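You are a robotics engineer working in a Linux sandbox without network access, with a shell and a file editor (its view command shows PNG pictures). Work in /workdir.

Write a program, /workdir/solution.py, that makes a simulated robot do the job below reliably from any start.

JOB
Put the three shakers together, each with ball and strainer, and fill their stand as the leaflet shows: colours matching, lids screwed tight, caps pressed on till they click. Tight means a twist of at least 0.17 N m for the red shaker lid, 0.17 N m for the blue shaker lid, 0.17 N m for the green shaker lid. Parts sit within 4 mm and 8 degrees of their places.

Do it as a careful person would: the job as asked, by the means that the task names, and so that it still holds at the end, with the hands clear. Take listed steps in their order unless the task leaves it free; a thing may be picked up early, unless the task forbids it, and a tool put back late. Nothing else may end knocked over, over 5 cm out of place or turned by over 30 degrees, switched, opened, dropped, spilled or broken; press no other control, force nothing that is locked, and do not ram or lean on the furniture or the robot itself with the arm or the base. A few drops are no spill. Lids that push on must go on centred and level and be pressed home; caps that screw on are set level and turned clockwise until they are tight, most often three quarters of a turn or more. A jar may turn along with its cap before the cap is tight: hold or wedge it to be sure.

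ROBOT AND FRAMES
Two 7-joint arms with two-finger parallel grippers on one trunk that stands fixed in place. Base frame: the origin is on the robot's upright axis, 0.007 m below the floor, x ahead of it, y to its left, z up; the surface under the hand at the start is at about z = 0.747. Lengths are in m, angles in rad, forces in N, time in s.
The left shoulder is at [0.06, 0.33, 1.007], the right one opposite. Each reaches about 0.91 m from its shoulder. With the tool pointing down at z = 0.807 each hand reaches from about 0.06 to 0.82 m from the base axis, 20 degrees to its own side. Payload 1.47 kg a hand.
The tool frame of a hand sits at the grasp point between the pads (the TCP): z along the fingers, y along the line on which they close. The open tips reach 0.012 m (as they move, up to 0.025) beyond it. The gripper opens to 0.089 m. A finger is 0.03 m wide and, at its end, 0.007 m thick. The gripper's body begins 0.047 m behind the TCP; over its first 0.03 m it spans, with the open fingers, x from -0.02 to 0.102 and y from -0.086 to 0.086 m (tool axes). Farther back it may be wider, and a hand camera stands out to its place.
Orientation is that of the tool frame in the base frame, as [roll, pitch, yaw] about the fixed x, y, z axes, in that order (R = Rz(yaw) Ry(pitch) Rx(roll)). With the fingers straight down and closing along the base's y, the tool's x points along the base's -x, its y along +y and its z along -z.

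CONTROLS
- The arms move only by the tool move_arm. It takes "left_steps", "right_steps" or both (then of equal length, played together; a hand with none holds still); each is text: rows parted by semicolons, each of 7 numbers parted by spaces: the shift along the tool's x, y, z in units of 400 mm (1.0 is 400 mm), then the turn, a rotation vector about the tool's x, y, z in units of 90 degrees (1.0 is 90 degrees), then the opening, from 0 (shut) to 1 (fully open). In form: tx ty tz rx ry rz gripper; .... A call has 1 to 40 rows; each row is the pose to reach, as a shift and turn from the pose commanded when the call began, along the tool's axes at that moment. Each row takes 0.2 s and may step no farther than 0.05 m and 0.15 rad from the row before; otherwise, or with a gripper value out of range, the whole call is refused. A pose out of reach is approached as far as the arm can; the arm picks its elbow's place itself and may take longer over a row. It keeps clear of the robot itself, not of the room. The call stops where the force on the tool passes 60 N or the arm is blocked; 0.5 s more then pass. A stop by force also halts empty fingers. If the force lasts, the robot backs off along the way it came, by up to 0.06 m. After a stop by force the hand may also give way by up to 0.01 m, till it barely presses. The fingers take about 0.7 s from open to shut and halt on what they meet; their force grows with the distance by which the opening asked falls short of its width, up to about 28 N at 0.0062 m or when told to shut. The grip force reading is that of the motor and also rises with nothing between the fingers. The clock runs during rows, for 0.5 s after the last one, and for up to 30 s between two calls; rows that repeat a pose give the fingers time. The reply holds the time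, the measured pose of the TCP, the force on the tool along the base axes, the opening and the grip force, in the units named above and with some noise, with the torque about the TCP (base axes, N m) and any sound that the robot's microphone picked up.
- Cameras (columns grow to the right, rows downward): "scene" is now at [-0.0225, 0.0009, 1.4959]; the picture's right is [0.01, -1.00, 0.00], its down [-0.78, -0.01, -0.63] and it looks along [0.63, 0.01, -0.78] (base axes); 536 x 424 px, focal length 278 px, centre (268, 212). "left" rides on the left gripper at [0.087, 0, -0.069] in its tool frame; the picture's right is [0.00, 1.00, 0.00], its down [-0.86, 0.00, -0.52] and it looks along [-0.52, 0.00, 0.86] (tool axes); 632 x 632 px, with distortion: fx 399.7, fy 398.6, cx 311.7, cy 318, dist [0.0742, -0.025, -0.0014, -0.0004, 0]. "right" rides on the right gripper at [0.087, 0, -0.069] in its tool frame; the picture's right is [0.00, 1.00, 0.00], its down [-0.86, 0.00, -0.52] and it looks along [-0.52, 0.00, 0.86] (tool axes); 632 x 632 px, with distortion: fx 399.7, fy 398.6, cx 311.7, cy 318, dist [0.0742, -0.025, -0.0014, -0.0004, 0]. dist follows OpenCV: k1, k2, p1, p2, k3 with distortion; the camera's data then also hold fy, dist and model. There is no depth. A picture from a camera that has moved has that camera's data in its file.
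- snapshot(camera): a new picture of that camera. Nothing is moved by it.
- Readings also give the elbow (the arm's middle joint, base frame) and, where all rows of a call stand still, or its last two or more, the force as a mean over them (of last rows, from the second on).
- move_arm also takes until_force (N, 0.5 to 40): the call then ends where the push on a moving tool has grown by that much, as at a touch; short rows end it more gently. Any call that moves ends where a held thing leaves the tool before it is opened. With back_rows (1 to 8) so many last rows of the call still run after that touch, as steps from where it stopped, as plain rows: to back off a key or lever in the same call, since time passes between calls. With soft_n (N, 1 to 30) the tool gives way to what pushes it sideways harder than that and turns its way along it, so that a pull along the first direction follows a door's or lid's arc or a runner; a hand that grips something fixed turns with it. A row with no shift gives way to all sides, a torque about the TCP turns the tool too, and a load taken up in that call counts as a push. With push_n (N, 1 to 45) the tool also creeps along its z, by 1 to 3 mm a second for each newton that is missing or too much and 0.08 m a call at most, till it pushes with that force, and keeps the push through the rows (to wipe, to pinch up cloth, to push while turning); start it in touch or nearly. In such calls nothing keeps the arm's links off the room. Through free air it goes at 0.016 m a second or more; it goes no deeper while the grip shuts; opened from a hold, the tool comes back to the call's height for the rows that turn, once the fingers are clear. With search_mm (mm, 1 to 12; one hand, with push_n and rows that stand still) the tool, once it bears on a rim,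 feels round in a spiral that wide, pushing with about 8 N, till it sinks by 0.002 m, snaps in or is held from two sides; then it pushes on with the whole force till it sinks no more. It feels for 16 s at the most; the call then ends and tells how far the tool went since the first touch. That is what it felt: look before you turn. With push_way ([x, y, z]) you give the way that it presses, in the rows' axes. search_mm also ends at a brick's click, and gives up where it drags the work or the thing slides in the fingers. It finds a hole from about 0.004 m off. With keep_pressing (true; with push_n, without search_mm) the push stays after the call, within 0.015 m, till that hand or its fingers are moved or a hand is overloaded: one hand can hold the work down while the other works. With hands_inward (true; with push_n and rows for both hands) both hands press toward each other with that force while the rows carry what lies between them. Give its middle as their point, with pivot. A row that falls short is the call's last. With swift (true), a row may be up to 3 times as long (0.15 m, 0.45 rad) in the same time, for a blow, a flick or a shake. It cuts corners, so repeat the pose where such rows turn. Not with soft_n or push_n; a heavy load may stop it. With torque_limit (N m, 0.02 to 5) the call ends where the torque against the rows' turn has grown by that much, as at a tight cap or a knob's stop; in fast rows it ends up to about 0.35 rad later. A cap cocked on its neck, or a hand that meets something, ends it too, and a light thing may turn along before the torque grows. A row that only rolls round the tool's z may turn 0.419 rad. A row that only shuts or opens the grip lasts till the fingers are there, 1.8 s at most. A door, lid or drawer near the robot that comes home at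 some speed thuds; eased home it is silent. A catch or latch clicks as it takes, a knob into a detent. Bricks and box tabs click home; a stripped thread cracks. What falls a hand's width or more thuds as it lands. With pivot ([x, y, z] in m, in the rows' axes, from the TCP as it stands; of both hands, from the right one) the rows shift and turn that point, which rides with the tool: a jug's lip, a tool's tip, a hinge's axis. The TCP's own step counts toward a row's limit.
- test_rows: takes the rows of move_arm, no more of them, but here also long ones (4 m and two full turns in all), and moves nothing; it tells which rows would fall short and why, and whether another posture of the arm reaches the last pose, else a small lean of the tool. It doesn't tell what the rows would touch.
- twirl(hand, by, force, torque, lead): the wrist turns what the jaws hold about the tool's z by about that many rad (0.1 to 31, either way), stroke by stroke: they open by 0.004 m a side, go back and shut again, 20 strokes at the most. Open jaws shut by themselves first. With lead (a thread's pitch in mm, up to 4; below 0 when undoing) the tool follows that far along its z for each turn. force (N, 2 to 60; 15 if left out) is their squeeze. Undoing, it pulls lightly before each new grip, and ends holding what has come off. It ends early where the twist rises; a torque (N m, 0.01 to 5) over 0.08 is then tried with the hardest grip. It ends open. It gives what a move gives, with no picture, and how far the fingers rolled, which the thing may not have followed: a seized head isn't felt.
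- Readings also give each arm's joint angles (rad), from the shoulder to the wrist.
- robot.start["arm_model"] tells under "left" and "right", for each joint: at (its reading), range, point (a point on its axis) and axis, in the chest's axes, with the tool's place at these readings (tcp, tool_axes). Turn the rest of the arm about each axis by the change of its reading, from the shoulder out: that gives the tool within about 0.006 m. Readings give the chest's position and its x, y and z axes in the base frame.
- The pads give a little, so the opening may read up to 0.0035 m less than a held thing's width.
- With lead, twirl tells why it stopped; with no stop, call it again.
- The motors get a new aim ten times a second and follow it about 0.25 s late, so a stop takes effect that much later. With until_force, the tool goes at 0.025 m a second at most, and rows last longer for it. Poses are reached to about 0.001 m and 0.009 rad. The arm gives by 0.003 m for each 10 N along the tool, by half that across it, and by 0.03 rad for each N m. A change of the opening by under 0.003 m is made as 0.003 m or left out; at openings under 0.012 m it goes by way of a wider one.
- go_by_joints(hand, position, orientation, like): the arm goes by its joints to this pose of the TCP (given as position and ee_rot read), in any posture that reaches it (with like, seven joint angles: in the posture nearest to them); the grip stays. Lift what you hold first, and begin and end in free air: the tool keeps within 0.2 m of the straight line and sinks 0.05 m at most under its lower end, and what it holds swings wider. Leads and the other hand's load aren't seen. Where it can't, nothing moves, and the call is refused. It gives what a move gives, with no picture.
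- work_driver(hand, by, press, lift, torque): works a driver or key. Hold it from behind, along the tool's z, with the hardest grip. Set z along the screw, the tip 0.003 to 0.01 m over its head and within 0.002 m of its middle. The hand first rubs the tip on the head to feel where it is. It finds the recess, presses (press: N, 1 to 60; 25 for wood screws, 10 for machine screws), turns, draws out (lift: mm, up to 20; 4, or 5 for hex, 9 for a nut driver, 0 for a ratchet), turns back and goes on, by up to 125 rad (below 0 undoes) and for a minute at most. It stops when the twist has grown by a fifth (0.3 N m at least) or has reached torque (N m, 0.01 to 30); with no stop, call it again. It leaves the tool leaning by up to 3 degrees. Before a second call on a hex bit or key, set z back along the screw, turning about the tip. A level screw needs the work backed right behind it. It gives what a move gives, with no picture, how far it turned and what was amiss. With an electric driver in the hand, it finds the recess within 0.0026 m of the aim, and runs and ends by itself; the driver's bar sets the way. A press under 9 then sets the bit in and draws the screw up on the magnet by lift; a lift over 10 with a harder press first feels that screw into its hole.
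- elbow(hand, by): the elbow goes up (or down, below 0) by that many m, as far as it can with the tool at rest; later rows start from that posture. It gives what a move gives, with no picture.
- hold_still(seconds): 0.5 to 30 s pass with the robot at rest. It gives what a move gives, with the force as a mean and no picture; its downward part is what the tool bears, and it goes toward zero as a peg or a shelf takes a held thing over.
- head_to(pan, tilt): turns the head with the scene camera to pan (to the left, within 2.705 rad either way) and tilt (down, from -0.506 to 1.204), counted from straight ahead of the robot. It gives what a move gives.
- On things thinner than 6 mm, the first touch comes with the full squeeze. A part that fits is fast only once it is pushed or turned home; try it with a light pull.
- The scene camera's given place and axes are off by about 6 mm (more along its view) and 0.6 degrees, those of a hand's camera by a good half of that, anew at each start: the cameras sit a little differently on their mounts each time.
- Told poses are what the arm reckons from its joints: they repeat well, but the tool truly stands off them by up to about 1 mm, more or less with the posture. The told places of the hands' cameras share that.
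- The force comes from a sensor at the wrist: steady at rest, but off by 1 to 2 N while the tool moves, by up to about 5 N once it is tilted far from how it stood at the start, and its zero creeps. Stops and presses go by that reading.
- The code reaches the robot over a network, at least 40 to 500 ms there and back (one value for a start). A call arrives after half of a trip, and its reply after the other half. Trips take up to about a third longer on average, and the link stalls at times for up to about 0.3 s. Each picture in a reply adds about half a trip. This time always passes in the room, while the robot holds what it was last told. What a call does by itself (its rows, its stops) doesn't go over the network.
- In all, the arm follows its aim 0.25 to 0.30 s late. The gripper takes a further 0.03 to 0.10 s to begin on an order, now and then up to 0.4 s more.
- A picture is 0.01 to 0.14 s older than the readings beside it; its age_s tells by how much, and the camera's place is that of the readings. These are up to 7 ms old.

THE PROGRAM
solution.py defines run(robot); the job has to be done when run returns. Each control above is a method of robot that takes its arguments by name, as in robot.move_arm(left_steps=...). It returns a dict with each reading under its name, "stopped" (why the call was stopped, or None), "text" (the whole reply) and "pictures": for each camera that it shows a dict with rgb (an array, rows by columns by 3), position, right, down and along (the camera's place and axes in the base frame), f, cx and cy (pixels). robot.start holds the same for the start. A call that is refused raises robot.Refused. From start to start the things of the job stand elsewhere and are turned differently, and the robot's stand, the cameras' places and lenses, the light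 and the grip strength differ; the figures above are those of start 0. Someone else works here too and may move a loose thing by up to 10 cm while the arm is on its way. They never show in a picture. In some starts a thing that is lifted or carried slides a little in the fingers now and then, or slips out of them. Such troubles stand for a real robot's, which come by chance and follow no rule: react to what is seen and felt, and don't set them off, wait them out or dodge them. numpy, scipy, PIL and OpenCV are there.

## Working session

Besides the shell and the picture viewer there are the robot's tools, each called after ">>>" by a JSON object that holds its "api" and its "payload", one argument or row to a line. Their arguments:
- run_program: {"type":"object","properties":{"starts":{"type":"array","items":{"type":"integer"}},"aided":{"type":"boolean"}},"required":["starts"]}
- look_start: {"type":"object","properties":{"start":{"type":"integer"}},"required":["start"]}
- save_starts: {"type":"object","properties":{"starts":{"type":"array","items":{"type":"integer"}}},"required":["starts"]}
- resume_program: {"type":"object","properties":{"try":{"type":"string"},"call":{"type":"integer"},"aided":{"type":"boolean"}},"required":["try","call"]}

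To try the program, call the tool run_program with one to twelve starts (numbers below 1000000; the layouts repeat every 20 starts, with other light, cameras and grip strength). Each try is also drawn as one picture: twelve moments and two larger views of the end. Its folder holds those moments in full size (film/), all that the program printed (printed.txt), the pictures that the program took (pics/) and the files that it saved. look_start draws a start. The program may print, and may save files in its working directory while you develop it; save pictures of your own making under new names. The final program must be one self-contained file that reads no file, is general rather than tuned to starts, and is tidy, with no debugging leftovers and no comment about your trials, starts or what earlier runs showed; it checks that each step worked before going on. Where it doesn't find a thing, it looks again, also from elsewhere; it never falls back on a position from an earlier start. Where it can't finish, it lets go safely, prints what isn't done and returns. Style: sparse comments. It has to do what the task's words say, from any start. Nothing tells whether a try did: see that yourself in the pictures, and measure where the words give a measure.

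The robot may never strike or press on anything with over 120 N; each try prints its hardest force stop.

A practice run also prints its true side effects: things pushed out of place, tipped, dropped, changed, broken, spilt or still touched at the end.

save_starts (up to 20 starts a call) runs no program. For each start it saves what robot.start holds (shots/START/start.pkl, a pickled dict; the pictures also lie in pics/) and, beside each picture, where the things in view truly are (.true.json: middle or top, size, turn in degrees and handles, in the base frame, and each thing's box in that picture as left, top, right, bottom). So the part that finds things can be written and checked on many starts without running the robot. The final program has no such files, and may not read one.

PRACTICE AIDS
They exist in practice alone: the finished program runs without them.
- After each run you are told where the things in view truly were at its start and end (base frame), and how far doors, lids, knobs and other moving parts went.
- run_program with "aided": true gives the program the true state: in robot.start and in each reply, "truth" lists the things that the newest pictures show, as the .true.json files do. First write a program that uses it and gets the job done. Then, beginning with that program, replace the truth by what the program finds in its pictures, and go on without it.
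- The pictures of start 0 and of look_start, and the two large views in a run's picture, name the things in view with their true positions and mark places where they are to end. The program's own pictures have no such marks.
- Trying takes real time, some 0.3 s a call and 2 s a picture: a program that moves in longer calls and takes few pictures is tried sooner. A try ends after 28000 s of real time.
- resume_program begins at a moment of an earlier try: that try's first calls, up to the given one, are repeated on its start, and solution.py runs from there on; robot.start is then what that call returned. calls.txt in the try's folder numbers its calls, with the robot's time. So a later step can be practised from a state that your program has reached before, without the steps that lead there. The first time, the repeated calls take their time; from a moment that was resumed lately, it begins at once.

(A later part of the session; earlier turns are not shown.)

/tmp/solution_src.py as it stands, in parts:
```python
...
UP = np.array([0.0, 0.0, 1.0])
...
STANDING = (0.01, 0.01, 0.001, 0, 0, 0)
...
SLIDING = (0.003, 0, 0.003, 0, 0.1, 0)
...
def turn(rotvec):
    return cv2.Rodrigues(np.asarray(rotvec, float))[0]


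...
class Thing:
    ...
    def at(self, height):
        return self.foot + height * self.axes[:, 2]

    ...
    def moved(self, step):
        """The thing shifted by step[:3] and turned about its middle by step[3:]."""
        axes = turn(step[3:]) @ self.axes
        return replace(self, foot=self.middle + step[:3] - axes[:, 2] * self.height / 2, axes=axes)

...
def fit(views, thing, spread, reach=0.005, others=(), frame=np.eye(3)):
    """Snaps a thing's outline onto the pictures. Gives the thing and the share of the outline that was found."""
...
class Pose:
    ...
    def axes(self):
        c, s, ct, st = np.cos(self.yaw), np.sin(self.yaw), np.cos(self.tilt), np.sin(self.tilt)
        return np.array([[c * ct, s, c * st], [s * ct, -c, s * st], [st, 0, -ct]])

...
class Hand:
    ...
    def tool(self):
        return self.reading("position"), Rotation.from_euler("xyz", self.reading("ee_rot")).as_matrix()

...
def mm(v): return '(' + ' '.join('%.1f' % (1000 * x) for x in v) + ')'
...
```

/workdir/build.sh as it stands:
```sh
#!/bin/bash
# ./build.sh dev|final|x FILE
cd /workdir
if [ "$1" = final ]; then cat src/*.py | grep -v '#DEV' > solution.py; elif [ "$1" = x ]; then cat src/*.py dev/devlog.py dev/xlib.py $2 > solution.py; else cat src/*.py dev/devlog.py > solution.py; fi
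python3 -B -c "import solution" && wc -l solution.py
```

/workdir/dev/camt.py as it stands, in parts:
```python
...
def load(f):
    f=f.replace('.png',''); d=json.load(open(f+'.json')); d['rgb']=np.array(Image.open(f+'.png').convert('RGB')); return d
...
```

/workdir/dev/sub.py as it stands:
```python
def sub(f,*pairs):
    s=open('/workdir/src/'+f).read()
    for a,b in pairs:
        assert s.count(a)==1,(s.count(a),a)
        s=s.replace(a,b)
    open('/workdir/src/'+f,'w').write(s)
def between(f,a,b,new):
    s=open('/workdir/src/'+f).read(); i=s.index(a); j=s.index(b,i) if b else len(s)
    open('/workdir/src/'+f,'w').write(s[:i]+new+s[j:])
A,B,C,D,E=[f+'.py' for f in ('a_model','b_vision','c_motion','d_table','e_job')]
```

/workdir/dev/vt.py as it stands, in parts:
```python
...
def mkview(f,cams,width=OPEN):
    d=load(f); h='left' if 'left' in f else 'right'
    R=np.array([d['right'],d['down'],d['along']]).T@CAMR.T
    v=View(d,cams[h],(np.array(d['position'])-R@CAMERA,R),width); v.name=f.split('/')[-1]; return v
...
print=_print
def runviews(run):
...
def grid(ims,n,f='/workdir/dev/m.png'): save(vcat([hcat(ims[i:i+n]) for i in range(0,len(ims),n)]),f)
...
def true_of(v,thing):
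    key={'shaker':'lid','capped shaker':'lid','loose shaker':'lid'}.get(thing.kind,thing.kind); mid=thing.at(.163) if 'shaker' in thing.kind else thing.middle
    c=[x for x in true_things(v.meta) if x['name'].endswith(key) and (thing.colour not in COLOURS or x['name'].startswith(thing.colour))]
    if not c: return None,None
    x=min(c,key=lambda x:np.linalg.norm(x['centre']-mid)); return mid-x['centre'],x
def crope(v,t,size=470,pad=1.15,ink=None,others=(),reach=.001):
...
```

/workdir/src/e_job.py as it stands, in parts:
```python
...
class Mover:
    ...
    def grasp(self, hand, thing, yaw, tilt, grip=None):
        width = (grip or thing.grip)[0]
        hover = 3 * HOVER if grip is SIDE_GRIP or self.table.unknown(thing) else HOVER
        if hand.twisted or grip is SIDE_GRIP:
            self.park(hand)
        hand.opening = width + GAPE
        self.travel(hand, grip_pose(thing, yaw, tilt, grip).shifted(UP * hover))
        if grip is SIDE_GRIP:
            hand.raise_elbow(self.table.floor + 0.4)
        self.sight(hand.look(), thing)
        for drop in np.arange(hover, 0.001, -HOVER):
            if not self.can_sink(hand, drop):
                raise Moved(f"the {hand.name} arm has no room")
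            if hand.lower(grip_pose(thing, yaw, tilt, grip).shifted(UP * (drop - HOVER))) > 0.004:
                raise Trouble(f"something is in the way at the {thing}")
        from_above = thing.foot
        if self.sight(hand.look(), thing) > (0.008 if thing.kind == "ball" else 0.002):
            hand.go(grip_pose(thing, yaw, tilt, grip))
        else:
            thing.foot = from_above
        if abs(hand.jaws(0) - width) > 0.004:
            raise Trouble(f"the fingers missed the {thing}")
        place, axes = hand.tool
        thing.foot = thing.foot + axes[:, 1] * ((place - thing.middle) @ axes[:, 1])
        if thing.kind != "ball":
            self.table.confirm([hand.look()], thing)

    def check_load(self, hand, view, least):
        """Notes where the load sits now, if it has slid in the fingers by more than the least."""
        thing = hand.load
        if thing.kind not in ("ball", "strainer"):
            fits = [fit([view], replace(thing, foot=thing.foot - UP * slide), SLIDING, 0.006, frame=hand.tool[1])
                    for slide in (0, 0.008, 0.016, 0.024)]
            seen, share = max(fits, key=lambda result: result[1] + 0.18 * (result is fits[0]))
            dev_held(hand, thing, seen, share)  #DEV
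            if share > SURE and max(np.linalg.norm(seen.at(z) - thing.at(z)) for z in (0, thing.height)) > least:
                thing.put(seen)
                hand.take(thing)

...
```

View /workdir/runs/045_start122/film.png

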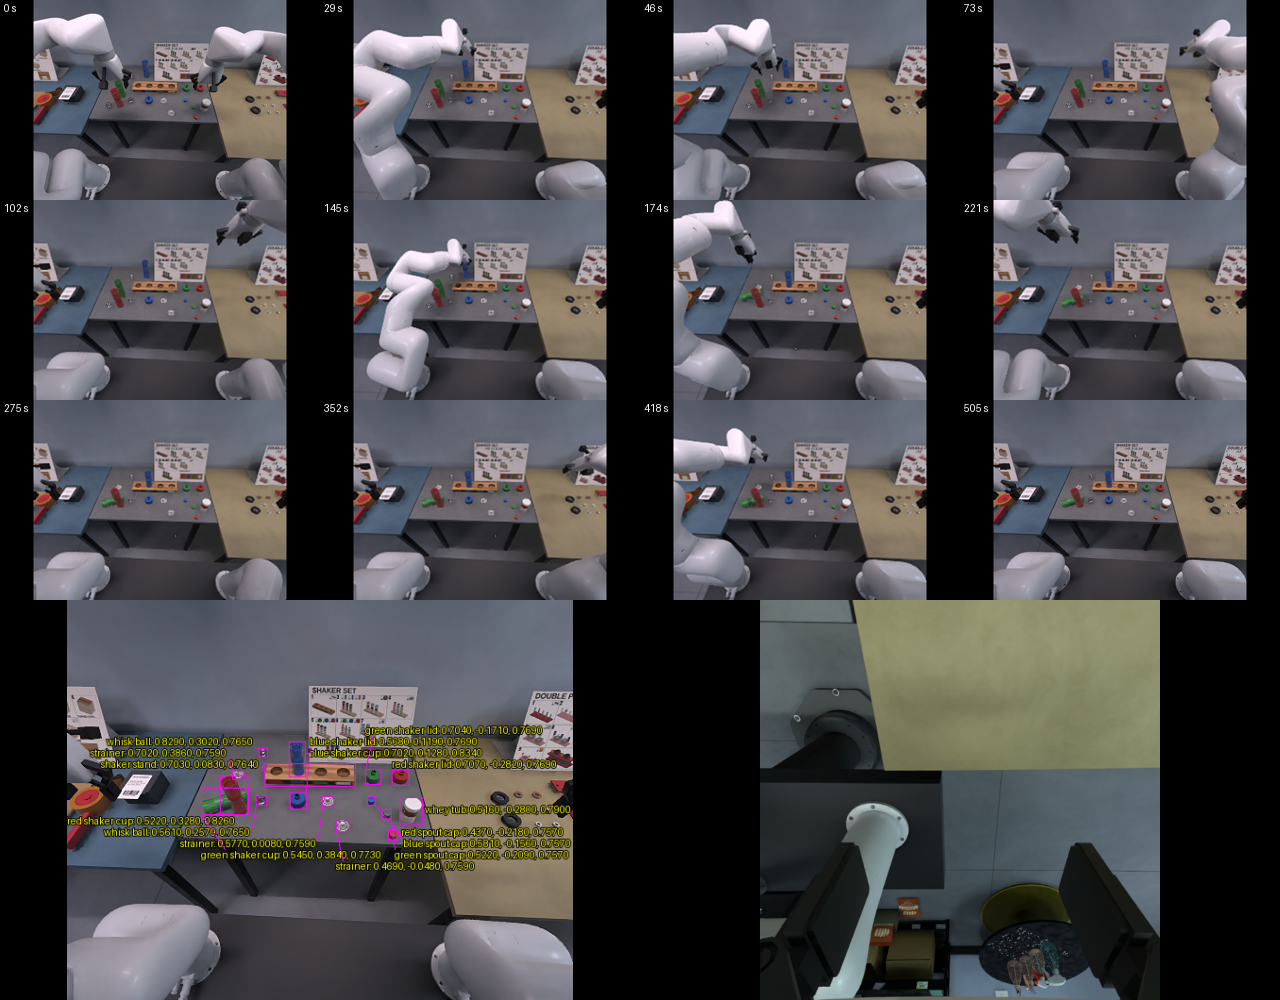

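```bash
cd /workdir && sed -n '/#538/,/#860/p' runs/045_start126/log.txt | grep -v "seen green cap" | cut -c1-170 | head -40; cat dev/xlib.py; ls dev; cat dev/mkres.py
```

```text
   ! #538 ['stopped in row 5 (right hand): the held thing left the tool; the commanded pose is now the measured one']
>> #538 green shaker's cap: the green cap slipped out of the fingers
   #589 found green cap 270.00 [0.567 0.076 0.742] l3.08 y0.5 | 132.00 [0.567 0.076 0.743] l0.04 y-2.4
stand up green cap [0.567 0.076 0.742] lean 3.08 left t-0.25 y-1.1 |#589 1289s snap
   ! arm room 0.053 [ 0.545  0.768  0.108  2.478  0.017 -1.204 -0.086] |#600 1323s
   aside [5.00000000e-01 5.55111512e-16] y-0.6 t1.11 lean -1.79 above 4.3 |#602 1329s
   #652 found green cap 79.40 [ 0.506 -0.005  0.746] l1.60 y-0.6 | 64.60 [ 0.506 -0.005  0.746] l1.56 y2.5
stand up green cap [ 0.506 -0.005  0.746] lean 1.60 right t-0.25 y-0.6 |#652 1434s
   twin 1 -3 |#660 1455s
stand up green cap [ 0.508 -0.006  0.746] lean 1.60 left t1.0 y-0.7 |#662 1458s
   aside [5.00000000e-01 5.55111512e-16] y0.2 t-0.41 lean 0.19 above -0.7 |#677 1496s
   #729 found green cap 173.00 [ 0.498 -0.002  0.742] l3.12 y0.3 | 82.00 [ 0.498 -0.002  0.743] l0.00 y2.0
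stand up green cap [ 0.498 -0.002  0.742] lean 3.12 left t-0.25 y-0.0 |#729 1603s
   ! arm room 0.057 [ 0.572  0.754  0.086  2.484  0.021 -1.199 -0.065] |#740 1636s
   aside [5.00000000e-01 5.55111512e-16] y-0.6 t1.11 lean -1.76 above 1.7 |#742 1642s
   #792 found green cap 80.40 [0.508 0.    0.746] l1.56 y-0.6 | 79.80 [0.508 0.001 0.745] l1.59 y2.5
stand up green cap [0.508 0.    0.746] lean 1.56 right t-0.25 y-0.6 |#792 1747s
   twin -6 1 |#800 1768s
   ! arm room 0.058 [ 0.689  0.757 -0.052  2.485 -0.01  -1.206  0.035] |#804 1781s
   aside [5.00000000e-01 5.55111512e-16] y0.6 t1.11 lean -0.20 above 0.8 |#806 1787s
   #856 found green cap 124.00 [ 0.502 -0.001  0.741] l0.01 y-0.6 | 43.00 [ 0.502 -0.001  0.741] l3.12 y-3.1
green cap [ 0.502 -0.001] -> green shaker [ 0.711 -0.006] right t0.4 y0.6 0.5 |#856 1890s
   held #866 green cap d(-0.5 0.0 -0.1) lean0.9 q0.97
   #866 seen green shaker d(-0.5 1.0 -1.0) lean0.0 q1.00
   set above 0.7 |#869 1926s
   cap top 3.3 t0.78 |#880 1951s
   ! #881 ['heard: snap']
   press 15 1.6 |#881 1953s F[-1.0, -2.0, 14.0] T[0.49, 0.3, 0.25] snap
tub [ 0.562 -0.141] -> stand [ 0.714 -0.095] right t0.4 y0.4 0.5 |#882 1954s
   #887 seen tub d(-0.2 0.7 -1.0) lean0.0 q0.93
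   #889 seen tub d(0.1 0.4 0.1) lean0.0 q0.75
   #891 seen tub d(0.7 0.2 0.3) lean0.0 q0.88
   held #894 tub d(0.1 0.0 0.2) lean0.3 q0.84
   #894 seen stand d(-0.6 1.0 -0.0) lean0.0 q1.00
   set above -0.5 |#897 1986s
   #900 seen tub d(0.9 -0.0 -0.8) lean0.0 q0.84
>> #948 All three shakers and the tub are in the stand.
cpu 98

def tell(h, *names, tag=''):
    h.look(); t = DEV['truth']; t = t['things'] if isinstance(t, dict) else t
    print(tag, 'tcp', h.tool[0].round(4), 'F', h.reading('contact_force'), 'w', h.reading('width'), *['| %s %s tilt %s yaw %s' % (x['name'], x['centre'], x['tilt'], x['yaw']) for x in t if x['name'] in names])
def tru(name):
    t = DEV['truth']; t = t['things'] if isinstance(t, dict) else t
    return next((x for x in t if x['name'] == name), None)
a.png
an.py
an.sh
b.png
c.png
camt.py
collect.py
ctx.sh
devlog.py
dry.py
dryall.sh
e.py
e1.py
e2.py
e3.py
e4.py
e40.py
e41.py
e42.py
e43.py
e44.py
e45.py
e5.py
e6.py
e7.py
e8.py
e9.py
exp.py
fall80.pkl
fall81.pkl
fall82.pkl
fall83.pkl
final_044.py
fk.py
layouts.png
layouts.py
lib0.py
lint.py
log.txt
m.png
m0.png
m124.png
m133.png
m25.png
mkres.py
mkx3.sh
mont.py
recal.py
scenes.png
show.py
sl.sh
src_bak1
sub.py
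t1.py
t10.py
t11.py
t2.py
t20.py
t21.py
t22.py
t23.py
t24.py
t25.py
t26.py
t27.py
t3.py
t30.py
t31.py
t32.py
t33.py
t34.py
t35.py
t4.py
t5.py
t6.py
t7.py
t8.py
t9.py
vt.py
x1.py
x2.py
x3.py
x4.py
x5.py
x6.py
x7.py
x8.py
x9.py
xlib.py
"""mkres.py RUN call [extra.py] -> solution.py that goes on with the job from that call (state of the first view after it)"""
import pickle,sys,os
run,call=sys.argv[1],int(sys.argv[2]); D=pickle.load(open(f'/workdir/runs/{run}/dev.pkl','rb'))
m=next((v for v in D['views'] if v['call']>call),D['views'][-1])
blob=pickle.dumps((m['things'],m['floor'],D['area'],D['cams']))
s=f'''
STATE={blob!r}
def restore(robot):
    job = Job(robot); dev_start(job); T = job.table
    things, T.floor, T.area, cams = pickle.loads(STATE); T.things = [Thing(**t) for t in things]; T.ready = True
    for t in T.things:
        t.contents = tuple(Thing(k, dict(ball='wire', strainer='white').get(k, t.colour), t.foot, fast=k == 'cap' or (k == 'lid' and t.kind != 'loose shaker')) for k in FILLING[:len(t.contents)])
    for h in job.hands: vars(h.camera).update(cams[h.name]); h.opening = float(h.reading('width')); h.sync(0.0)
    return job
def _run(robot):
    job = restore(robot); job.work(); print('done')
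'''+(open(sys.argv[3]).read() if len(sys.argv)>3 else '')
open('/tmp/xr.py','w').write(s); os.system('cd /workdir; ./build.sh x /tmp/xr.py')
```

```bash
cd /workdir && ls runs/044_start122/pics | wc -l; awk '{print $1,$2,$4}' runs/044_start122/calls.txt | sed -n '545,800p' | awk '{printf "%s%s ", $1, substr($3,1,1)} END{print ""}'; awk '{print $1,$2,$4}' runs/044_start119/calls.txt | sed -n '48,190p' | awk '{printf "%s%s ", $1, substr($3,1,1)} END{print ""}'; ls runs/044_start119/pics | grep png | sed -n 18,50p | tr '\n' ' '
```

```text
530
545m 546m 547m 548m 549m 550m 551m 552s 553m 554s 555m 556s 557m 558m 559m 560m 561m 562m 563s 564m 565s 566m 567s 568m 569s 570m 571s 572m 573s 574m 575s 576m 577m 578s 579m 580m 581s 582m 583m 584s 585m 586s 587m 588s 589m 590s 591m 592s 593m 594s 595m 596s 597m 598m 599s 600m 601m 602s 603m 604g 605m 606m 607m 608s 609m 610s 611m 612m 613s 614m 615m 616m 617m 618m 619m 620m 621m 622s 623m 624s 625m 626s 627m 628s 629m 630s 631m 632s 633m 634s 635m 636m 637s 638m 639m 640s 641m 642g 643m 644m 645s 646m 647s 648m 649s 650m 651s 652m 653s 654m 655s 656m 657s 658m 659m 660s 661m 662m 663s 664m 665g 666m 667m 668m 669s 670m 671s 672m 673s 674m 675m 676m 677m 678m 679m 680m 681s 682m 683s 684m 685s 686m 687s 688m 689s 690m 691s 692m 693s 694m 695m 696s 697m 698m 699s 700m 701g 702m 703m 704s 705m 706s 707m 708s 709m 710s 711m 712s 713m 714s 715m 716s 717m 718m 719s 720m 721m 722s 723m 724g 725m 726m 727m 728s 729m 730s 731m 732s 733m 734m 735m 736m 737m 738m 739m 740m 741m 742m 743m 744s 745m 746s 747m 748s 749m 750s 751m 752s 753m 754s 755m 756s 757m 758m 759s 760m 761m 762s 763m 764g 765m 766m 767s 768m 769s 770m 771s 772m 773s 774m 775s 776m 777s 778m 779s 780m 781m 782s 783m 784m 785s 786m 787g 788m 789m 790m 791s 792m 793s 794m 795s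 796m 797m 798s 799m 800m 
48m 49s 50m 51m 52s 53m 54s 55m 56s 57m 58m 59s 60m 61m 62m 63m 64m 65s 66m 67m 68m 69m 70s 71m 72s 73m 74s 75m 76m 77s 78m 79m 80m 81m 82m 83s 84m 85m 86m 87m 88s 89m 90s 91m 92s 93m 94m 95m 96s 97m 98m 99m 100m 101m 102s 103m 104m 105m 106m 107m 108s 109m 110m 111m 112m 113m 114s 115m 116m 117m 118m 119m 120s 121m 122m 123m 124m 125m 126s 127m 128m 129m 130m 131m 132m 133m 134m 135m 136m 137m 138m 139m 140m 141m 142m 143s 144m 145s 146m 147s 148m 149s 150m 151s 152m 153s 154m 155s 156m 157m 158s 159m 160m 161s 162m 163g 164m 165m 166s 167m 168s 169m 170s 171m 172s 173m 174s 175m 176s 177m 178s 179m 180m 181s 182m 183m 184s 185m 186g 187m 188m 189m 190s 
049_right.png 052_right.png 056_right.png 060_right.png 065_scene.png 069_left.png 071_left.png 073_left.png 077_left.png 084_left.png 091_right.png 093_right.png 095_right.png 099_right.png 106_right.png 112_left.png 114_left.png 116_left.png 121_left.png 127_left.png 134_left.png 141_left.png 148_left.png 154_left.png 174_left.png 176_left.png 178_left.png 180_left.png 183_left.png 185_left.png 187_left.png 190_left.png 194_left.png 
```

```bash
cd /workdir && python3 - <<'E'
import cv2,numpy as np
d='runs/044_start119/pics/'
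ims=[cv2.imread(d+f'{n}_left.png') for n in ('116','121','127','134','148','154')]
ims=[cv2.resize(i,(500,500)) for i in ims]
cv2.imwrite('dev/m.png',np.vstack([np.hstack(ims[:3]),np.hstack(ims[3:])]))
E
cat runs/044_start119/pics/121_left.json | head -40 | tr -d '\n ' | cut -c1-600
```

```text
{"position":[0.814,0.0133,1.0432],"right":[-0.3894,-0.9211,0.0033],"down":[-0.9194,0.3884,-0.0615],"along":[0.0554,-0.027,-0.9981],"f":399.7,"cx":311.7,"cy":318.0,"fy":398.6,"dist":[0.0742,-0.025,-0.0014,-0.0004,0],"model":"radial","age_s":0.026}
```

View /workdir/dev/m.png

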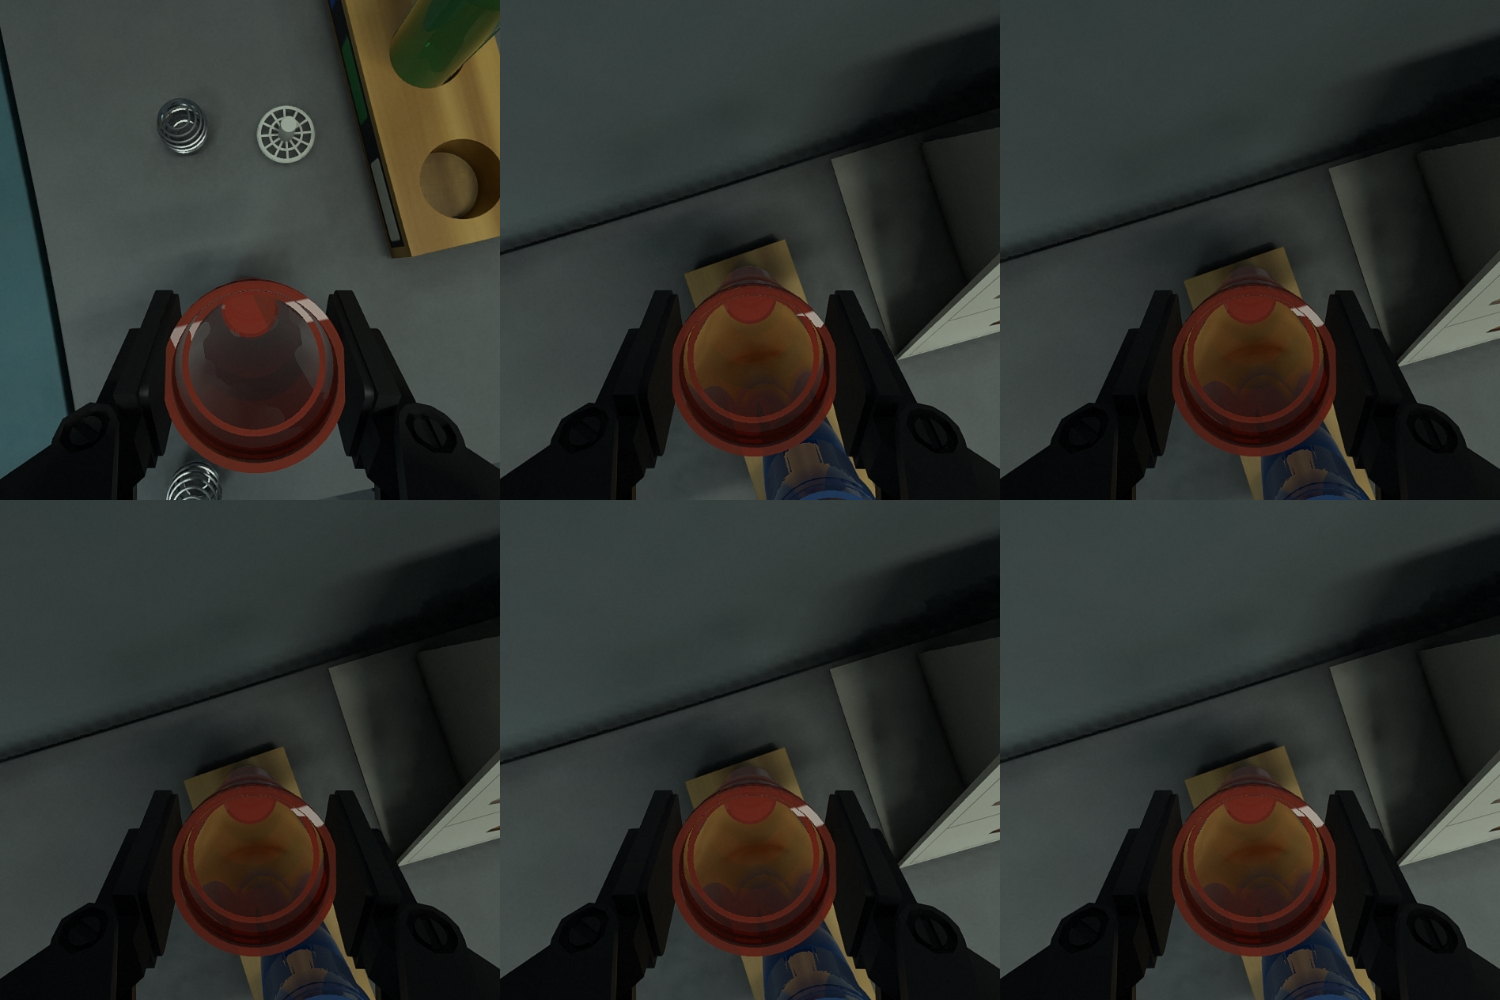

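```bash
cd /workdir && cat dev/vt.py; cat dev/show.py; sed -n 18,30p runs/045_start119/log.txt
```

```text
import sys, glob, json, time
src=''.join(open(f).read() for f in sorted(glob.glob('/workdir/src/*.py'))+['/workdir/dev/devlog.py']); open('/tmp/solution_src.py','w').write(src)
exec(compile(src,'/tmp/solution_src.py','exec'))
from camt import load, hcat, vcat, save
KN={'shaker stand':('stand','wood'),'whisk ball':('ball','wire'),'strainer':('strainer','white'),'whey tub':('tub','white')}
def from_truth(t):
    n=t['name']
    if n in KN: k,c=KN[n]
    elif n.split()[0] in COLOURS and n.split()[-1] in DRUMS: c,k=n.split()[0],n.split()[-1]
    else: return None
    return Thing(k,c,np.array([*t['centre'][:2],t['foot_top_z'][0]]),turn(UP*np.radians(t['yaw'])) if k=='stand' else np.eye(3))
CAMR=np.array([[0,1,0],[-0.8555,0,-0.5178],[-0.5178,0,0.8555]]).T
def mkview(f,cams,width=OPEN):
    d=load(f); h='left' if 'left' in f else 'right'
    R=np.array([d['right'],d['down'],d['along']]).T@CAMR.T
    v=View(d,cams[h],(np.array(d['position'])-R@CAMERA,R),width); v.name=f.split('/')[-1]; return v
def survey(s):
    l=json.load(open(f'/workdir/data/sv{s}/log.json')); T={}
    for k,v in l.items():
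        if k=='err': continue
        for t in (v['things'] if isinstance(v,dict) else v): T[(t['name'],tuple(t['centre']))]=t
    truth=[x for x in map(from_truth,T.values()) if x]
    cams={h:Camera() for h in SIDES}
    fs=[f for f in sorted(glob.glob(f'/workdir/data/sv{s}/*.png')) if 'scene' not in f and '000_' not in f]
    if s==28: fs=[f for f in fs if 'left' in f]
    return [mkview(f,cams) for f in fs],truth,cams
def draw(v,things,scale=1,gain=1.3):
    im=(255*(v.picture['rgb']/255.)**(1/gain)).astype('u1').copy(); im[v.clear<0.5]=im[v.clear<0.5]//2+np.array([50,0,50],'u1')
    im=cv2.resize(im,None,fx=scale,fy=scale,interpolation=cv2.INTER_AREA if scale<1 else cv2.INTER_CUBIC)
    for t in things:
        for line,ink in t.outline(v.eye):
            cv2.polylines(im,[np.round(((v.project(t.world(line))+.5)*scale-.5)*8).astype('i4')],False,(255,255,0),1,cv2.LINE_AA,3)
    return im
def calibrated(s):
    import pickle,os
    views,truth,cams=survey(s); f=f'/workdir/data/sv{s}/cams.pkl'
    balance_colours(views,.745)
    if not os.path.exists(f):
        calibrate(views,[replace(t) for t in truth]); pickle.dump({h:c.mount for h,c in cams.items()},open(f,'wb'))
    for h,m in pickle.load(open(f,'rb')).items(): cams[h].mount=m
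    for v in views: v.clear=v.finger_mask()
    return views,truth,cams
print=_print
def runviews(run):
    import pickle
    d=glob.glob(f'/workdir/runs/{run}')[0]; D=pickle.load(open(d+'/dev.pkl','rb')); cams={}
    for h,c in D['cams'].items(): cams[h]=Camera(); vars(cams[h]).update(c)
    class L(dict):
        def __missing__(s,k):
            r=s.meta[k]; v=View(load(s.files[k]),cams[r['hand']],r['tool'],r['width']); v.meta=r; v.name=k
            v.things=[Thing(**t) for t in r['things']]; v.fits=[(a,Thing(**t)) for a,t in r['fits']]; s[k]=v; return v
    l=L(); l.meta={r['call']:r for r in D['views']}; l.files=dict(zip([r['call'] for r in D['views']],[f for f in sorted(glob.glob(d+'/pics/*t.png'),key=lambda f:int(f.split('/')[-1].split('_')[0]))][-len(D['views']):])); l.cams=cams; l.area=D['area']; return l
def crop(v,t,size=380,things=None,pad=1.25,edges=True):
    p=v.project(t.skin()); c=(p.min(0)+p.max(0))/2; h=max(np.ptp(p,axis=0))/2*pad; k=size/2/h
    M=np.array([[k,0,size/2-k*c[0]],[0,k,size/2-k*c[1]]]); im=cv2.warpAffine((255*(v.picture['rgb']/255.)**(1/1.4)).astype('u1'),M,(size,size),flags=cv2.INTER_CUBIC)
    for u in things or [t]:
        for line,ink in u.outline(v.eye):
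            for q in v.project(u.world(line))@M[:,:2].T+M[:,2]:
                if abs(q).max()<5e3: cv2.circle(im,tuple(np.round(q*8).astype(int)),6,(255,255,0),-1,cv2.LINE_AA,3)
    cv2.putText(im,str(v.name),(2,12),0,.45,(255,255,0)); return im
def grid(ims,n,f='/workdir/dev/m.png'): save(vcat([hcat(ims[i:i+n]) for i in range(0,len(ims),n)]),f)
def true_things(meta):
    t=meta['truth'] or []; t=t['things'] if isinstance(t,dict) else t
    return t
def true_of(v,thing):
    key={'shaker':'lid','capped shaker':'lid','loose shaker':'lid'}.get(thing.kind,thing.kind); mid=thing.at(.163) if 'shaker' in thing.kind else thing.middle
    c=[x for x in true_things(v.meta) if x['name'].endswith(key) and (thing.colour not in COLOURS or x['name'].startswith(thing.colour))]
    if not c: return None,None
    x=min(c,key=lambda x:np.linalg.norm(x['centre']-mid)); return mid-x['centre'],x
def crope(v,t,size=470,pad=1.15,ink=None,others=(),reach=.001):
    p=v.project(t.skin()); c=(p.min(0)+p.max(0))/2; h=max(np.ptp(p,axis=0))/2*pad; k=size/2/h
    M=np.array([[k,0,size/2-k*c[0]],[0,k,size/2-k*c[1]]]); src=(255*(v.picture['rgb']/255.)**(1/1.4)).astype('u1')
    if ink: a=v.ink(ink); src=np.dstack([np.clip(255*np.sqrt(a/np.percentile(a,99.5)),0,255).astype('u1')]*3)
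    im=cv2.warpAffine(src,M,(size,size),flags=cv2.INTER_CUBIC); T=lambda q:tuple(np.round((q@M[:,:2].T+M[:,2])*8).clip(-1e5,1e5).astype(int))
    for line,_ in t.outline(v.eye):
        for q in v.project(t.world((line[1:]+line[:-1])/2)): cv2.circle(im,T(q),7,(255,0,255),-1,cv2.LINE_AA,3)
    e=find_edges(v,t,reach,others)
    for q,r in zip(v.project(t.world(e.points)),e.errors(t)):
        if abs(r)<max(1.2,.0006/v.pixel_size(t.middle)): cv2.circle(im,T(q),9,(255,255,0),-1,cv2.LINE_AA,3)
    cv2.putText(im,str(v.name),(2,12),0,.45,(255,255,0)); return im
def topview(things,area=None,k=520,title=''):
    im=np.full((int(.95*k),int(1.2*k),3),235,'u1'); T=lambda p:(np.stack([.7-p[...,1],1.15-p[...,0]],-1)*k).astype('i4')
    C=dict(red=(220,40,40),blue=(50,80,220),green=(30,160,50),white=(150,150,150),wire=(0,0,0),wood=(200,160,90))
    if area is not None: cv2.polylines(im,[T(area.reshape(-1,2))],True,(180,180,0))
    for t in things:
        cv2.polylines(im,[cv2.convexHull(T(t.skin()))],True,C[t.colour],2); cv2.putText(im,t.kind[:3],tuple(T(t.middle)+(-10,3)),0,.35,(0,0,0))
    for x in (.4,.6,.8): cv2.putText(im,str(x),tuple(T(np.array([x,.69]))),0,.35,(0,0,0))
    cv2.putText(im,'0 '+title,tuple(T(np.array([.22,0.]))),0,.4,(0,0,0)); return im
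"""show.py RUN:call[:pad] ... -> crops of the last fit in those views"""
from vt import *
ims=[];R={}
for a in sys.argv[1:]:
    r,c,*p=a.split(':'); r=r if '_' in r else '*_start'+r
    if r not in R: R[r]=runviews(sorted(glob.glob('/workdir/runs/'+r))[-1].split('/')[-1])
    v=R[r][int(c)]
    if p==['0'] or not v.fits: ims.append(cv2.resize(draw(v,[],1),(400,400),interpolation=cv2.INTER_AREA)); continue
    t=v.fits[-1][1]; oth=[o for o in v.things if not(o.kind==t.kind and gap(o.foot,t.foot)<.02)]
    ims.append(crope(v,t,400,float(p[0]) if p else 1.5,others=oth,reach=.002))
grid(ims,3)
   #88 seen red cup d(-0.4 -0.0 0.1) lean0.0 q0.96
   #90 seen red cup d(-0.0 0.3 0.1) lean0.0 q0.97
   #92 seen red cup d(0.3 0.5 0.2) lean0.0 q0.98
   held #96 red cup d(-0.0 0.0 0.4) lean0.1 q0.89
   #96 seen stand d(-0.1 -0.3 0.0) lean0.0 q1.00
   set above 0.4 |#99 233s
   #102 seen red cup d(-1.6 -0.5 0.4) lean0.4 q0.93
ball [0.366 0.274] -> red cup [0.785 0.022] left t0.6 y-1.4 -0.4 |#102 236s
   #105 seen ball d(1.0 -0.0 0.0) lean0.0 q0.85
   #107 seen ball d(-0.0 1.0 0.0) lean0.0 q0.72
   #112 seen red cup d(0.2 0.4 0.2) lean0.0 q0.95
   set above 0.0 |#114 261s
   ! #115 ['heard: thud']
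```

```bash
cd /workdir/dev && cat > t40.py <<'E'
from vt import *
R=runviews('045_start119'); cams=R.cams
d='/workdir/runs/044_start119/pics/'
v=mkview(d+'116_left.png',cams,.0515)
cup=R[92].fits[-1][1]
cup,q=fit([v],cup,STANDING,.004); print('grasp',q)
p,A=v.tool; inh=replace(cup,foot=(cup.foot-p)@A,axes=A.T@cup.axes)
ims=[]
for n in ('121','127','134','154'):
    v=mkview(d+n+'_left.png',cams,.0515); p,A=v.tool
    t=replace(cup,foot=p+A@inh.foot,axes=A@inh.axes); print(n,'tilt',np.arctan2(A[2,0],-A[2,2]).round(3))
    res=[]
    for slide in (0,.008,.016,.024):
      for lean in (0,-.06,.06):
        a=turn(A[:,1]*lean); s0=replace(t,foot=t.at(.15)-UP*slide-a@t.axes[:,2]*.15,axes=a@t.axes)
        s,q=fit([v],s0,SLIDING,.006,frame=A); res.append((q,s))
        if q>.4 or lean==0: print('  ',slide,lean,'q%.2f'%q,'foot',mm(s.foot-t.foot),'top',mm(s.at(.155)-t.at(.155)))
    ims.append(crope(v,max(res,key=lambda r:r[0])[1],500))
grid(ims,2)
E
OMP_NUM_THREADS=1 python3 t40.py
```

```text
grasp 0.9925373134328358
121 tilt 0.606
   0 0 q0.36 foot (-6.1 2.6 -2.8) top (-1.5 0.6 -2.9)
   0 0.06 q0.97 foot (7.4 -3.2 -8.9) top (-1.7 0.7 -9.2)
   0.008 0 q0.97 foot (7.4 -3.1 -8.9) top (-1.7 0.7 -9.2)
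   0.008 -0.06 q0.52 foot (-6.4 2.7 -11.1) top (-1.6 0.7 -11.1)
   0.008 0.06 q0.96 foot (7.4 -3.2 -8.9) top (-1.7 0.7 -9.2)
   0.016 0 q0.34 foot (-6.7 2.8 -18.5) top (-1.3 0.6 -18.6)
   0.016 0.06 q0.54 foot (7.6 -3.2 -16.8) top (-1.5 0.6 -17.1)
   0.024 0 q0.44 foot (8.1 -3.4 -28.6) top (-1.2 0.5 -28.9)
   0.024 0.06 q0.43 foot (8.1 -3.4 -28.5) top (-1.1 0.5 -28.8)
127 tilt 0.633
   0 0 q0.34 foot (-6.3 2.6 -3.1) top (-1.4 0.6 -3.1)
   0 0.06 q0.97 foot (7.6 -3.2 -8.7) top (-1.5 0.6 -9.3)
   0.008 0 q0.49 foot (-6.3 2.6 -11.4) top (-1.3 0.6 -11.3)
   0.008 -0.06 q0.97 foot (7.6 -3.2 -8.7) top (-1.5 0.6 -9.3)
   0.008 0.06 q0.96 foot (7.6 -3.2 -8.7) top (-1.5 0.6 -9.3)
   0.016 0 q0.27 foot (-5.5 2.3 -18.5) top (-0.7 0.3 -18.4)
   0.016 0.06 q0.53 foot (8.1 -3.4 -16.7) top (-1.0 0.4 -17.3)
   0.024 0 q0.35 foot (4.2 -1.8 -30.1) top (-0.7 0.3 -30.3)
   0.024 0.06 q0.42 foot (8.8 -3.7 -28.0) top (-0.3 0.1 -28.6)
134 tilt 0.632
   0 0 q0.33 foot (-6.3 2.7 -3.1) top (-1.4 0.6 -3.1)
   0 0.06 q0.97 foot (7.5 -3.2 -8.7) top (-1.4 0.6 -9.3)
   0.008 0 q0.51 foot (-6.3 2.6 -11.4) top (-1.4 0.6 -11.4)
   0.008 -0.06 q0.98 foot (7.5 -3.2 -8.7) top (-1.5 0.6 -9.3)
   0.008 0.06 q0.97 foot (7.5 -3.2 -8.7) top (-1.4 0.6 -9.3)
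   0.016 0 q0.30 foot (-4.7 2.0 -18.4) top (-0.8 0.3 -18.3)
   0.016 0.06 q0.55 foot (8.0 -3.4 -16.7) top (-1.0 0.4 -17.2)
   0.024 0 q0.38 foot (3.9 -1.7 -30.4) top (-0.8 0.3 -30.7)
   0.024 0.06 q0.45 foot (8.7 -3.7 -28.0) top (-0.3 0.1 -28.6)
154 tilt 0.632
   0 0 q0.34 foot (-6.2 2.6 -3.4) top (-1.3 0.6 -3.3)
   0 0.06 q0.97 foot (7.4 -3.1 -8.7) top (-1.4 0.6 -9.2)
   0.008 0 q0.59 foot (0.4 -0.2 -10.3) top (-1.3 0.6 -10.4)
   0.008 -0.06 q0.98 foot (7.4 -3.1 -8.7) top (-1.4 0.6 -9.3)
   0.008 0.06 q0.97 foot (7.4 -3.1 -8.7) top (-1.4 0.6 -9.2)
   0.016 0 q0.30 foot (-4.1 1.8 -18.5) top (-0.8 0.4 -18.4)
   0.016 0.06 q0.50 foot (7.8 -3.3 -16.6) top (-1.1 0.5 -17.1)
   0.024 0 q0.40 foot (3.8 -1.6 -30.0) top (-0.6 0.3 -30.2)
   0.024 0.06 q0.44 foot (8.5 -3.6 -28.5) top (-0.5 0.2 -29.1)
```

View /workdir/dev/m.png

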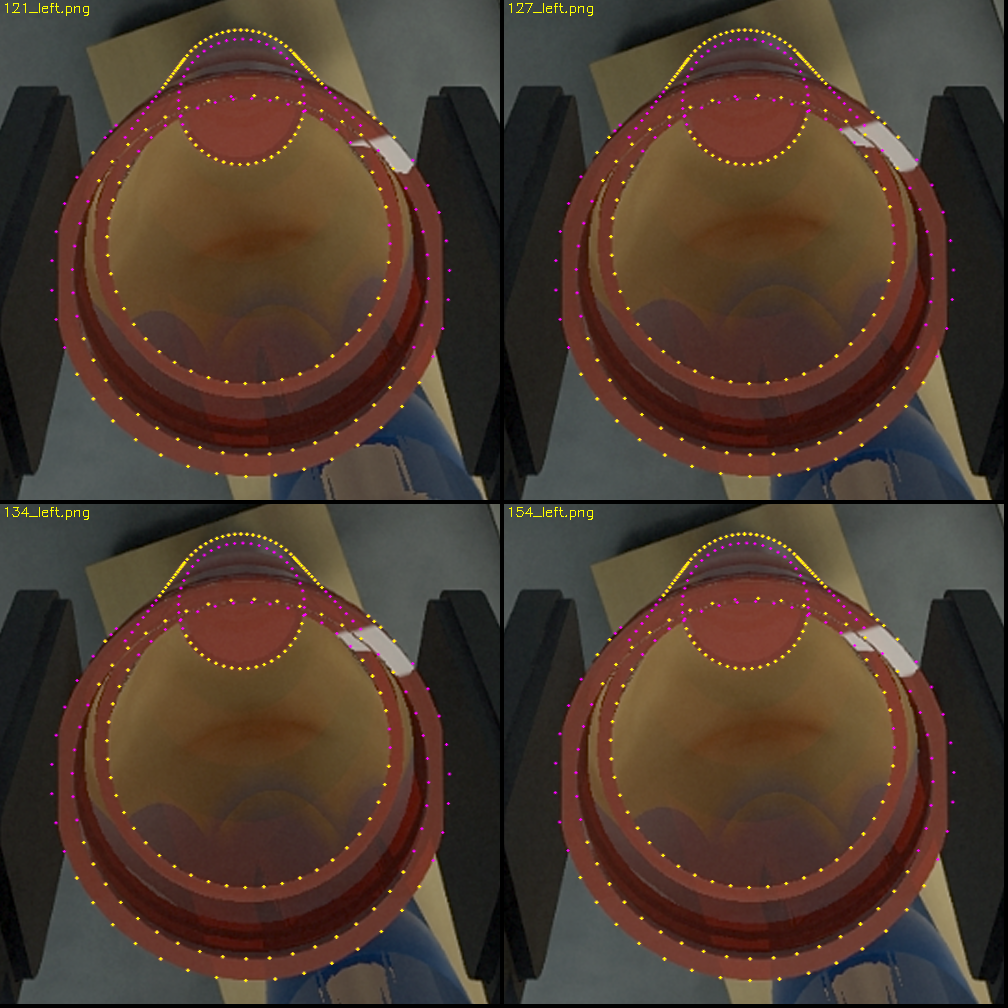

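```bash
cd /workdir/dev && cat > t41.py <<'E'
from vt import *
import os
runs=sorted(d.split('/')[-2] for p in sys.argv[1:] for d in glob.glob(f'/workdir/runs/{p}_*/dev.pkl'))
N=0
for r in runs:
    try: R=runviews(r)
    except Exception as e: print(r,'skip',e); continue
    for c,m in R.meta.items():
        h=[f for a,f in m['fits'] if a=='held']
        if not h: continue
        v=R[c]; t=Thing(**h[0]); A=v.tool[1]; N+=1
        f0=fit([v],t,SLIDING,.006,frame=A)
        if f0[1]>.82: del R[c]; continue
        res=[]
        for lean,slide in product((0,-.06,.06,-.12,.12),(0,.008,.016,.024)):
            w=A[:,1]*lean
            s,q=fit([v],t.moved(np.r_[np.cross(w,t.middle-v.tool[0])-UP*slide,w]),SLIDING,.006,frame=A); res.append((q,s,lean,slide))
        old=max(res[:4],key=lambda x:x[0]+.18*(x is res[0])); new=max(res,key=lambda x:x[0]+.18*(x is res[0])-abs(x[2]))
        if old is not res[0] or new is not res[0] or f0[1]<.55:
            def tx(x):
                e,tr=true_of(v,x[1]); return 'q%.2f ft%s top%s %s'%(x[0],mm(x[1].foot-t.foot),mm(x[1].at(t.height)-t.at(t.height)),'' if e is None else 'err%s l%.1f/%s'%(mm(e),np.degrees(x[1].lean),tr['tilt']))
            print(r[:3]+r[9:],c,t,'q0 %.2f'%f0[1],tx(old),'' if new is old else '\n        NEW %s '%new[2]+tx(new))
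        del R[c]
print(N)
E
(OMP_NUM_THREADS=1 python3 t41.py 024 034 > /tmp/a.txt 2>&1 &  OMP_NUM_THREADS=1 python3 t41.py 042 043 045 > /tmp/b.txt 2>&1; wait); cat /tmp/a.txt /tmp/b.txt | cut -c1-190
```

```text
02466 111 blue cup q0 0.54 q0.54 ft(-0.9 0.8 -0.3) top(-0.3 0.3 -0.3) err(-0.0 0.4 0.6) l0.5/1 
02468 427 green cup q0 0.54 q0.83 ft(0.6 0.5 -5.8) top(-0.0 -0.0 -5.8) err(0.9 -0.1 1.2) l0.2/0 
02469 617 tub q0 0.47 q0.47 ft(2.9 3.2 0.1) top(-0.2 -0.3 -0.0) err(0.9 1.9 2.3) l3.3/0 
034105 316 blue lid q0 0.55 q0.55 ft(-0.4 -0.4 -0.2) top(0.2 0.1 -0.2)  
034106 93 blue cup q0 0.54 q0.54 ft(-1.1 1.0 -1.5) top(-0.9 0.9 -1.5)  
034106 452 blue shaker q0 0.29 q0.53 ft(-3.1 4.5 -23.0) top(-0.7 1.1 -23.0)  
034106 604 green shaker q0 0.51 q0.51 ft(-1.1 -1.3 -0.6) top(-0.4 -0.4 -0.6)  
034110 92 blue cup q0 0.54 q0.54 ft(-0.2 0.2 -0.0) top(-0.6 0.5 -0.0)  
269
042112 345 blue shaker q0 0.43 q0.43 ft(-1.1 0.1 0.0) top(0.1 -0.0 0.0)  
        NEW 0.06 q0.80 ft(4.8 -0.6 0.5) top(-0.6 0.1 0.4) 
042113 289 red shaker q0 0.53 q0.53 ft(-0.2 0.2 -0.5) top(-0.5 0.5 -0.5)  
042113 448 green shaker q0 0.47 q0.47 ft(-0.8 1.1 -0.1) top(0.0 -0.0 -0.1)  
042118 355 red shaker q0 0.40 q0.40 ft(-0.8 0.3 -0.2) top(0.1 -0.1 -0.2)  
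043101 362 blue cup q0 0.53 q0.87 ft(0.1 -0.1 -4.7) top(0.5 -0.4 -4.7)  
043101 508 green shaker q0 0.52 q0.52 ft(-2.6 3.1 0.3) top(2.8 -3.4 0.2)  
045119 277 red shaker q0 0.43 q0.43 ft(-0.5 0.2 0.1) top(0.1 -0.0 0.1)  
045125 450 green lid q0 0.47 q0.47 ft(0.3 0.2 2.0) top(1.2 1.1 2.0)  
045125 493 green shaker q0 0.45 q0.45 ft(-1.3 -1.8 0.4) top(0.5 0.7 0.4)  
045128 348 blue shaker q0 0.47 q0.47 ft(-2.1 -2.1 0.4) top(2.8 2.8 0.3)  
313
```

```bash
cd /workdir/dev && grep -A4 "held #345" ../runs/042_start112/log.txt; python3 show.py 042_start112:345:1.2 042_start118:355:1.2 045_start119:277:1.2 043_start101:508:1.2 045_start128:348:1.2 034_start106:452:1.2
```

```text
   held #345 blue shaker d(-1.1 0.0 0.0) lean0.2 q0.43
   #345 seen stand d(-0.3 0.1 -0.0) lean0.0 q1.00
   set above -0.7 |#348 849s
   #351 seen blue shaker d(-3.4 0.4 -1.0) lean1.3 q0.91
green cup [0.777 0.007] -> green cup [ 0.64 -0.08] right t0.6 y0.8 0.4 |#351 852s
```

View /workdir/dev/m.png

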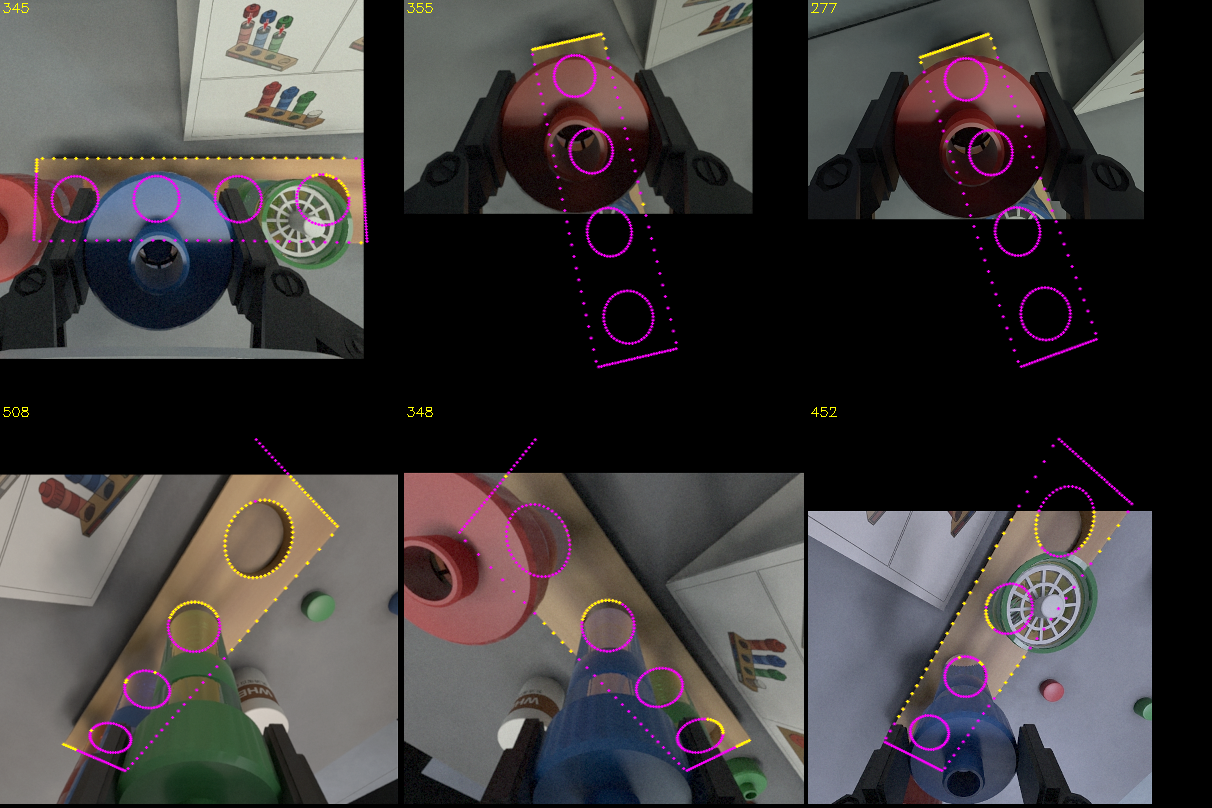

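```bash
cd /workdir/dev
python3 - <<'E'
from sub import *
sub(E,('''            fits = [fit([view], replace(thing, foot=thing.foot - UP * slide), SLIDING, 0.006, frame=hand.tool[1])
                    for slide in (0, 0.008, 0.016, 0.024)]
''','''            place, axes = hand.tool
            swings = np.outer((0, -0.06, 0.06, -0.12, 0.12) if thing.kind == "cup" else 0, axes[:, 1])
            guesses = [thing.moved(np.append(np.cross(swing, thing.middle - place) - UP * slide, swing))
                       for swing, slide in product(swings, (0, 0.008, 0.016, 0.024))]
            fits = [fit([view], guess, SLIDING, 0.006, frame=axes) for guess in guesses]
'''))
E
python3 - <<'E'
import json,glob
for f in sorted(glob.glob('/workdir/runs/044_start122/pics/*.json'),key=lambda f:int(f.split('/')[-1].split('_')[0])):
    n=int(f.split('/')[-1].split('_')[0]); p=json.load(open(f))['position']
    if n>590 and p[2]<1.05: print(f.split('/')[-1],p)
E
```

```text
607_right.json [0.5681, -0.2752, 0.9699]
609_right.json [0.5669, -0.2746, 0.9255]
611_right.json [0.5669, -0.2746, 0.9259]
664_right.json [0.5421, -0.0926, 0.8715]
666_right.json [0.5429, -0.0924, 0.8269]
669_right.json [0.5422, -0.092, 0.8252]
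727_left.json [0.5513, -0.1212, 0.9355]
729_left.json [0.5532, -0.1208, 0.8908]
731_left.json [0.5536, -0.1202, 0.891]
788_right.json [0.5512, -0.0208, 0.8722]
790_right.json [0.5515, -0.0204, 0.8259]
792_right.json [0.5524, -0.0201, 0.8267]
852_right.json [0.5414, 0.0311, 0.9726]
854_right.json [0.5422, 0.0309, 0.9271]
857_right.json [0.5425, 0.0315, 0.9269]
860_right.json [0.7457, -0.0227, 0.9793]
866_right.json [0.746, -0.0225, 0.9801]
```

```bash
cd /workdir && python3 - <<'E'
import cv2,numpy as np
d='runs/044_start122/pics/'
ims=[cv2.imread(d+f'{n}.png') for n in ('664_right','666_right','669_right','729_left','731_left','792_right')]
ims=[cv2.resize(i,(420,420)) for i in ims]
cv2.imwrite('dev/m.png',np.vstack([np.hstack(ims[:3]),np.hstack(ims[3:])]))
E
sed -n '612,622p;668,679p;728,742p' runs/044_start122/calls.txt | tr '\n' ';'
```

```text
612 1359.2 s move_arm;613 1359.3 s snapshot;614 1361.5 s move_arm;615 1362.8 s move_arm;616 1364.5 s move_arm;617 1366.1 s move_arm;618 1367.2 s move_arm;619 1372.0 s move_arm;620 1372.9 s move_arm;621 1376.2 s move_arm;622 1376.3 s snapshot;668 1487.7 s move_arm;669 1487.8 s snapshot;670 1490.8 s move_arm;671 1490.9 s snapshot;672 1493.0 s move_arm;673 1493.2 s snapshot;674 1495.2 s move_arm;675 1496.8 s move_arm;676 1498.5 s move_arm;677 1500.5 s move_arm;678 1505.4 s move_arm;679 1508.1 s move_arm;728 1619.5 s snapshot;729 1622.4 s move_arm;730 1622.5 s snapshot;731 1624.6 s move_arm;732 1624.7 s snapshot;733 1626.9 s move_arm;734 1630.8 s move_arm;735 1635.6 s move_arm;736 1636.7 s move_arm;737 1641.9 s move_arm;738 1643.1 s move_arm;739 1644.6 s move_arm;740 1646.2 s move_arm;741 1651.9 s move_arm;742 1654.2 s move_arm;
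```

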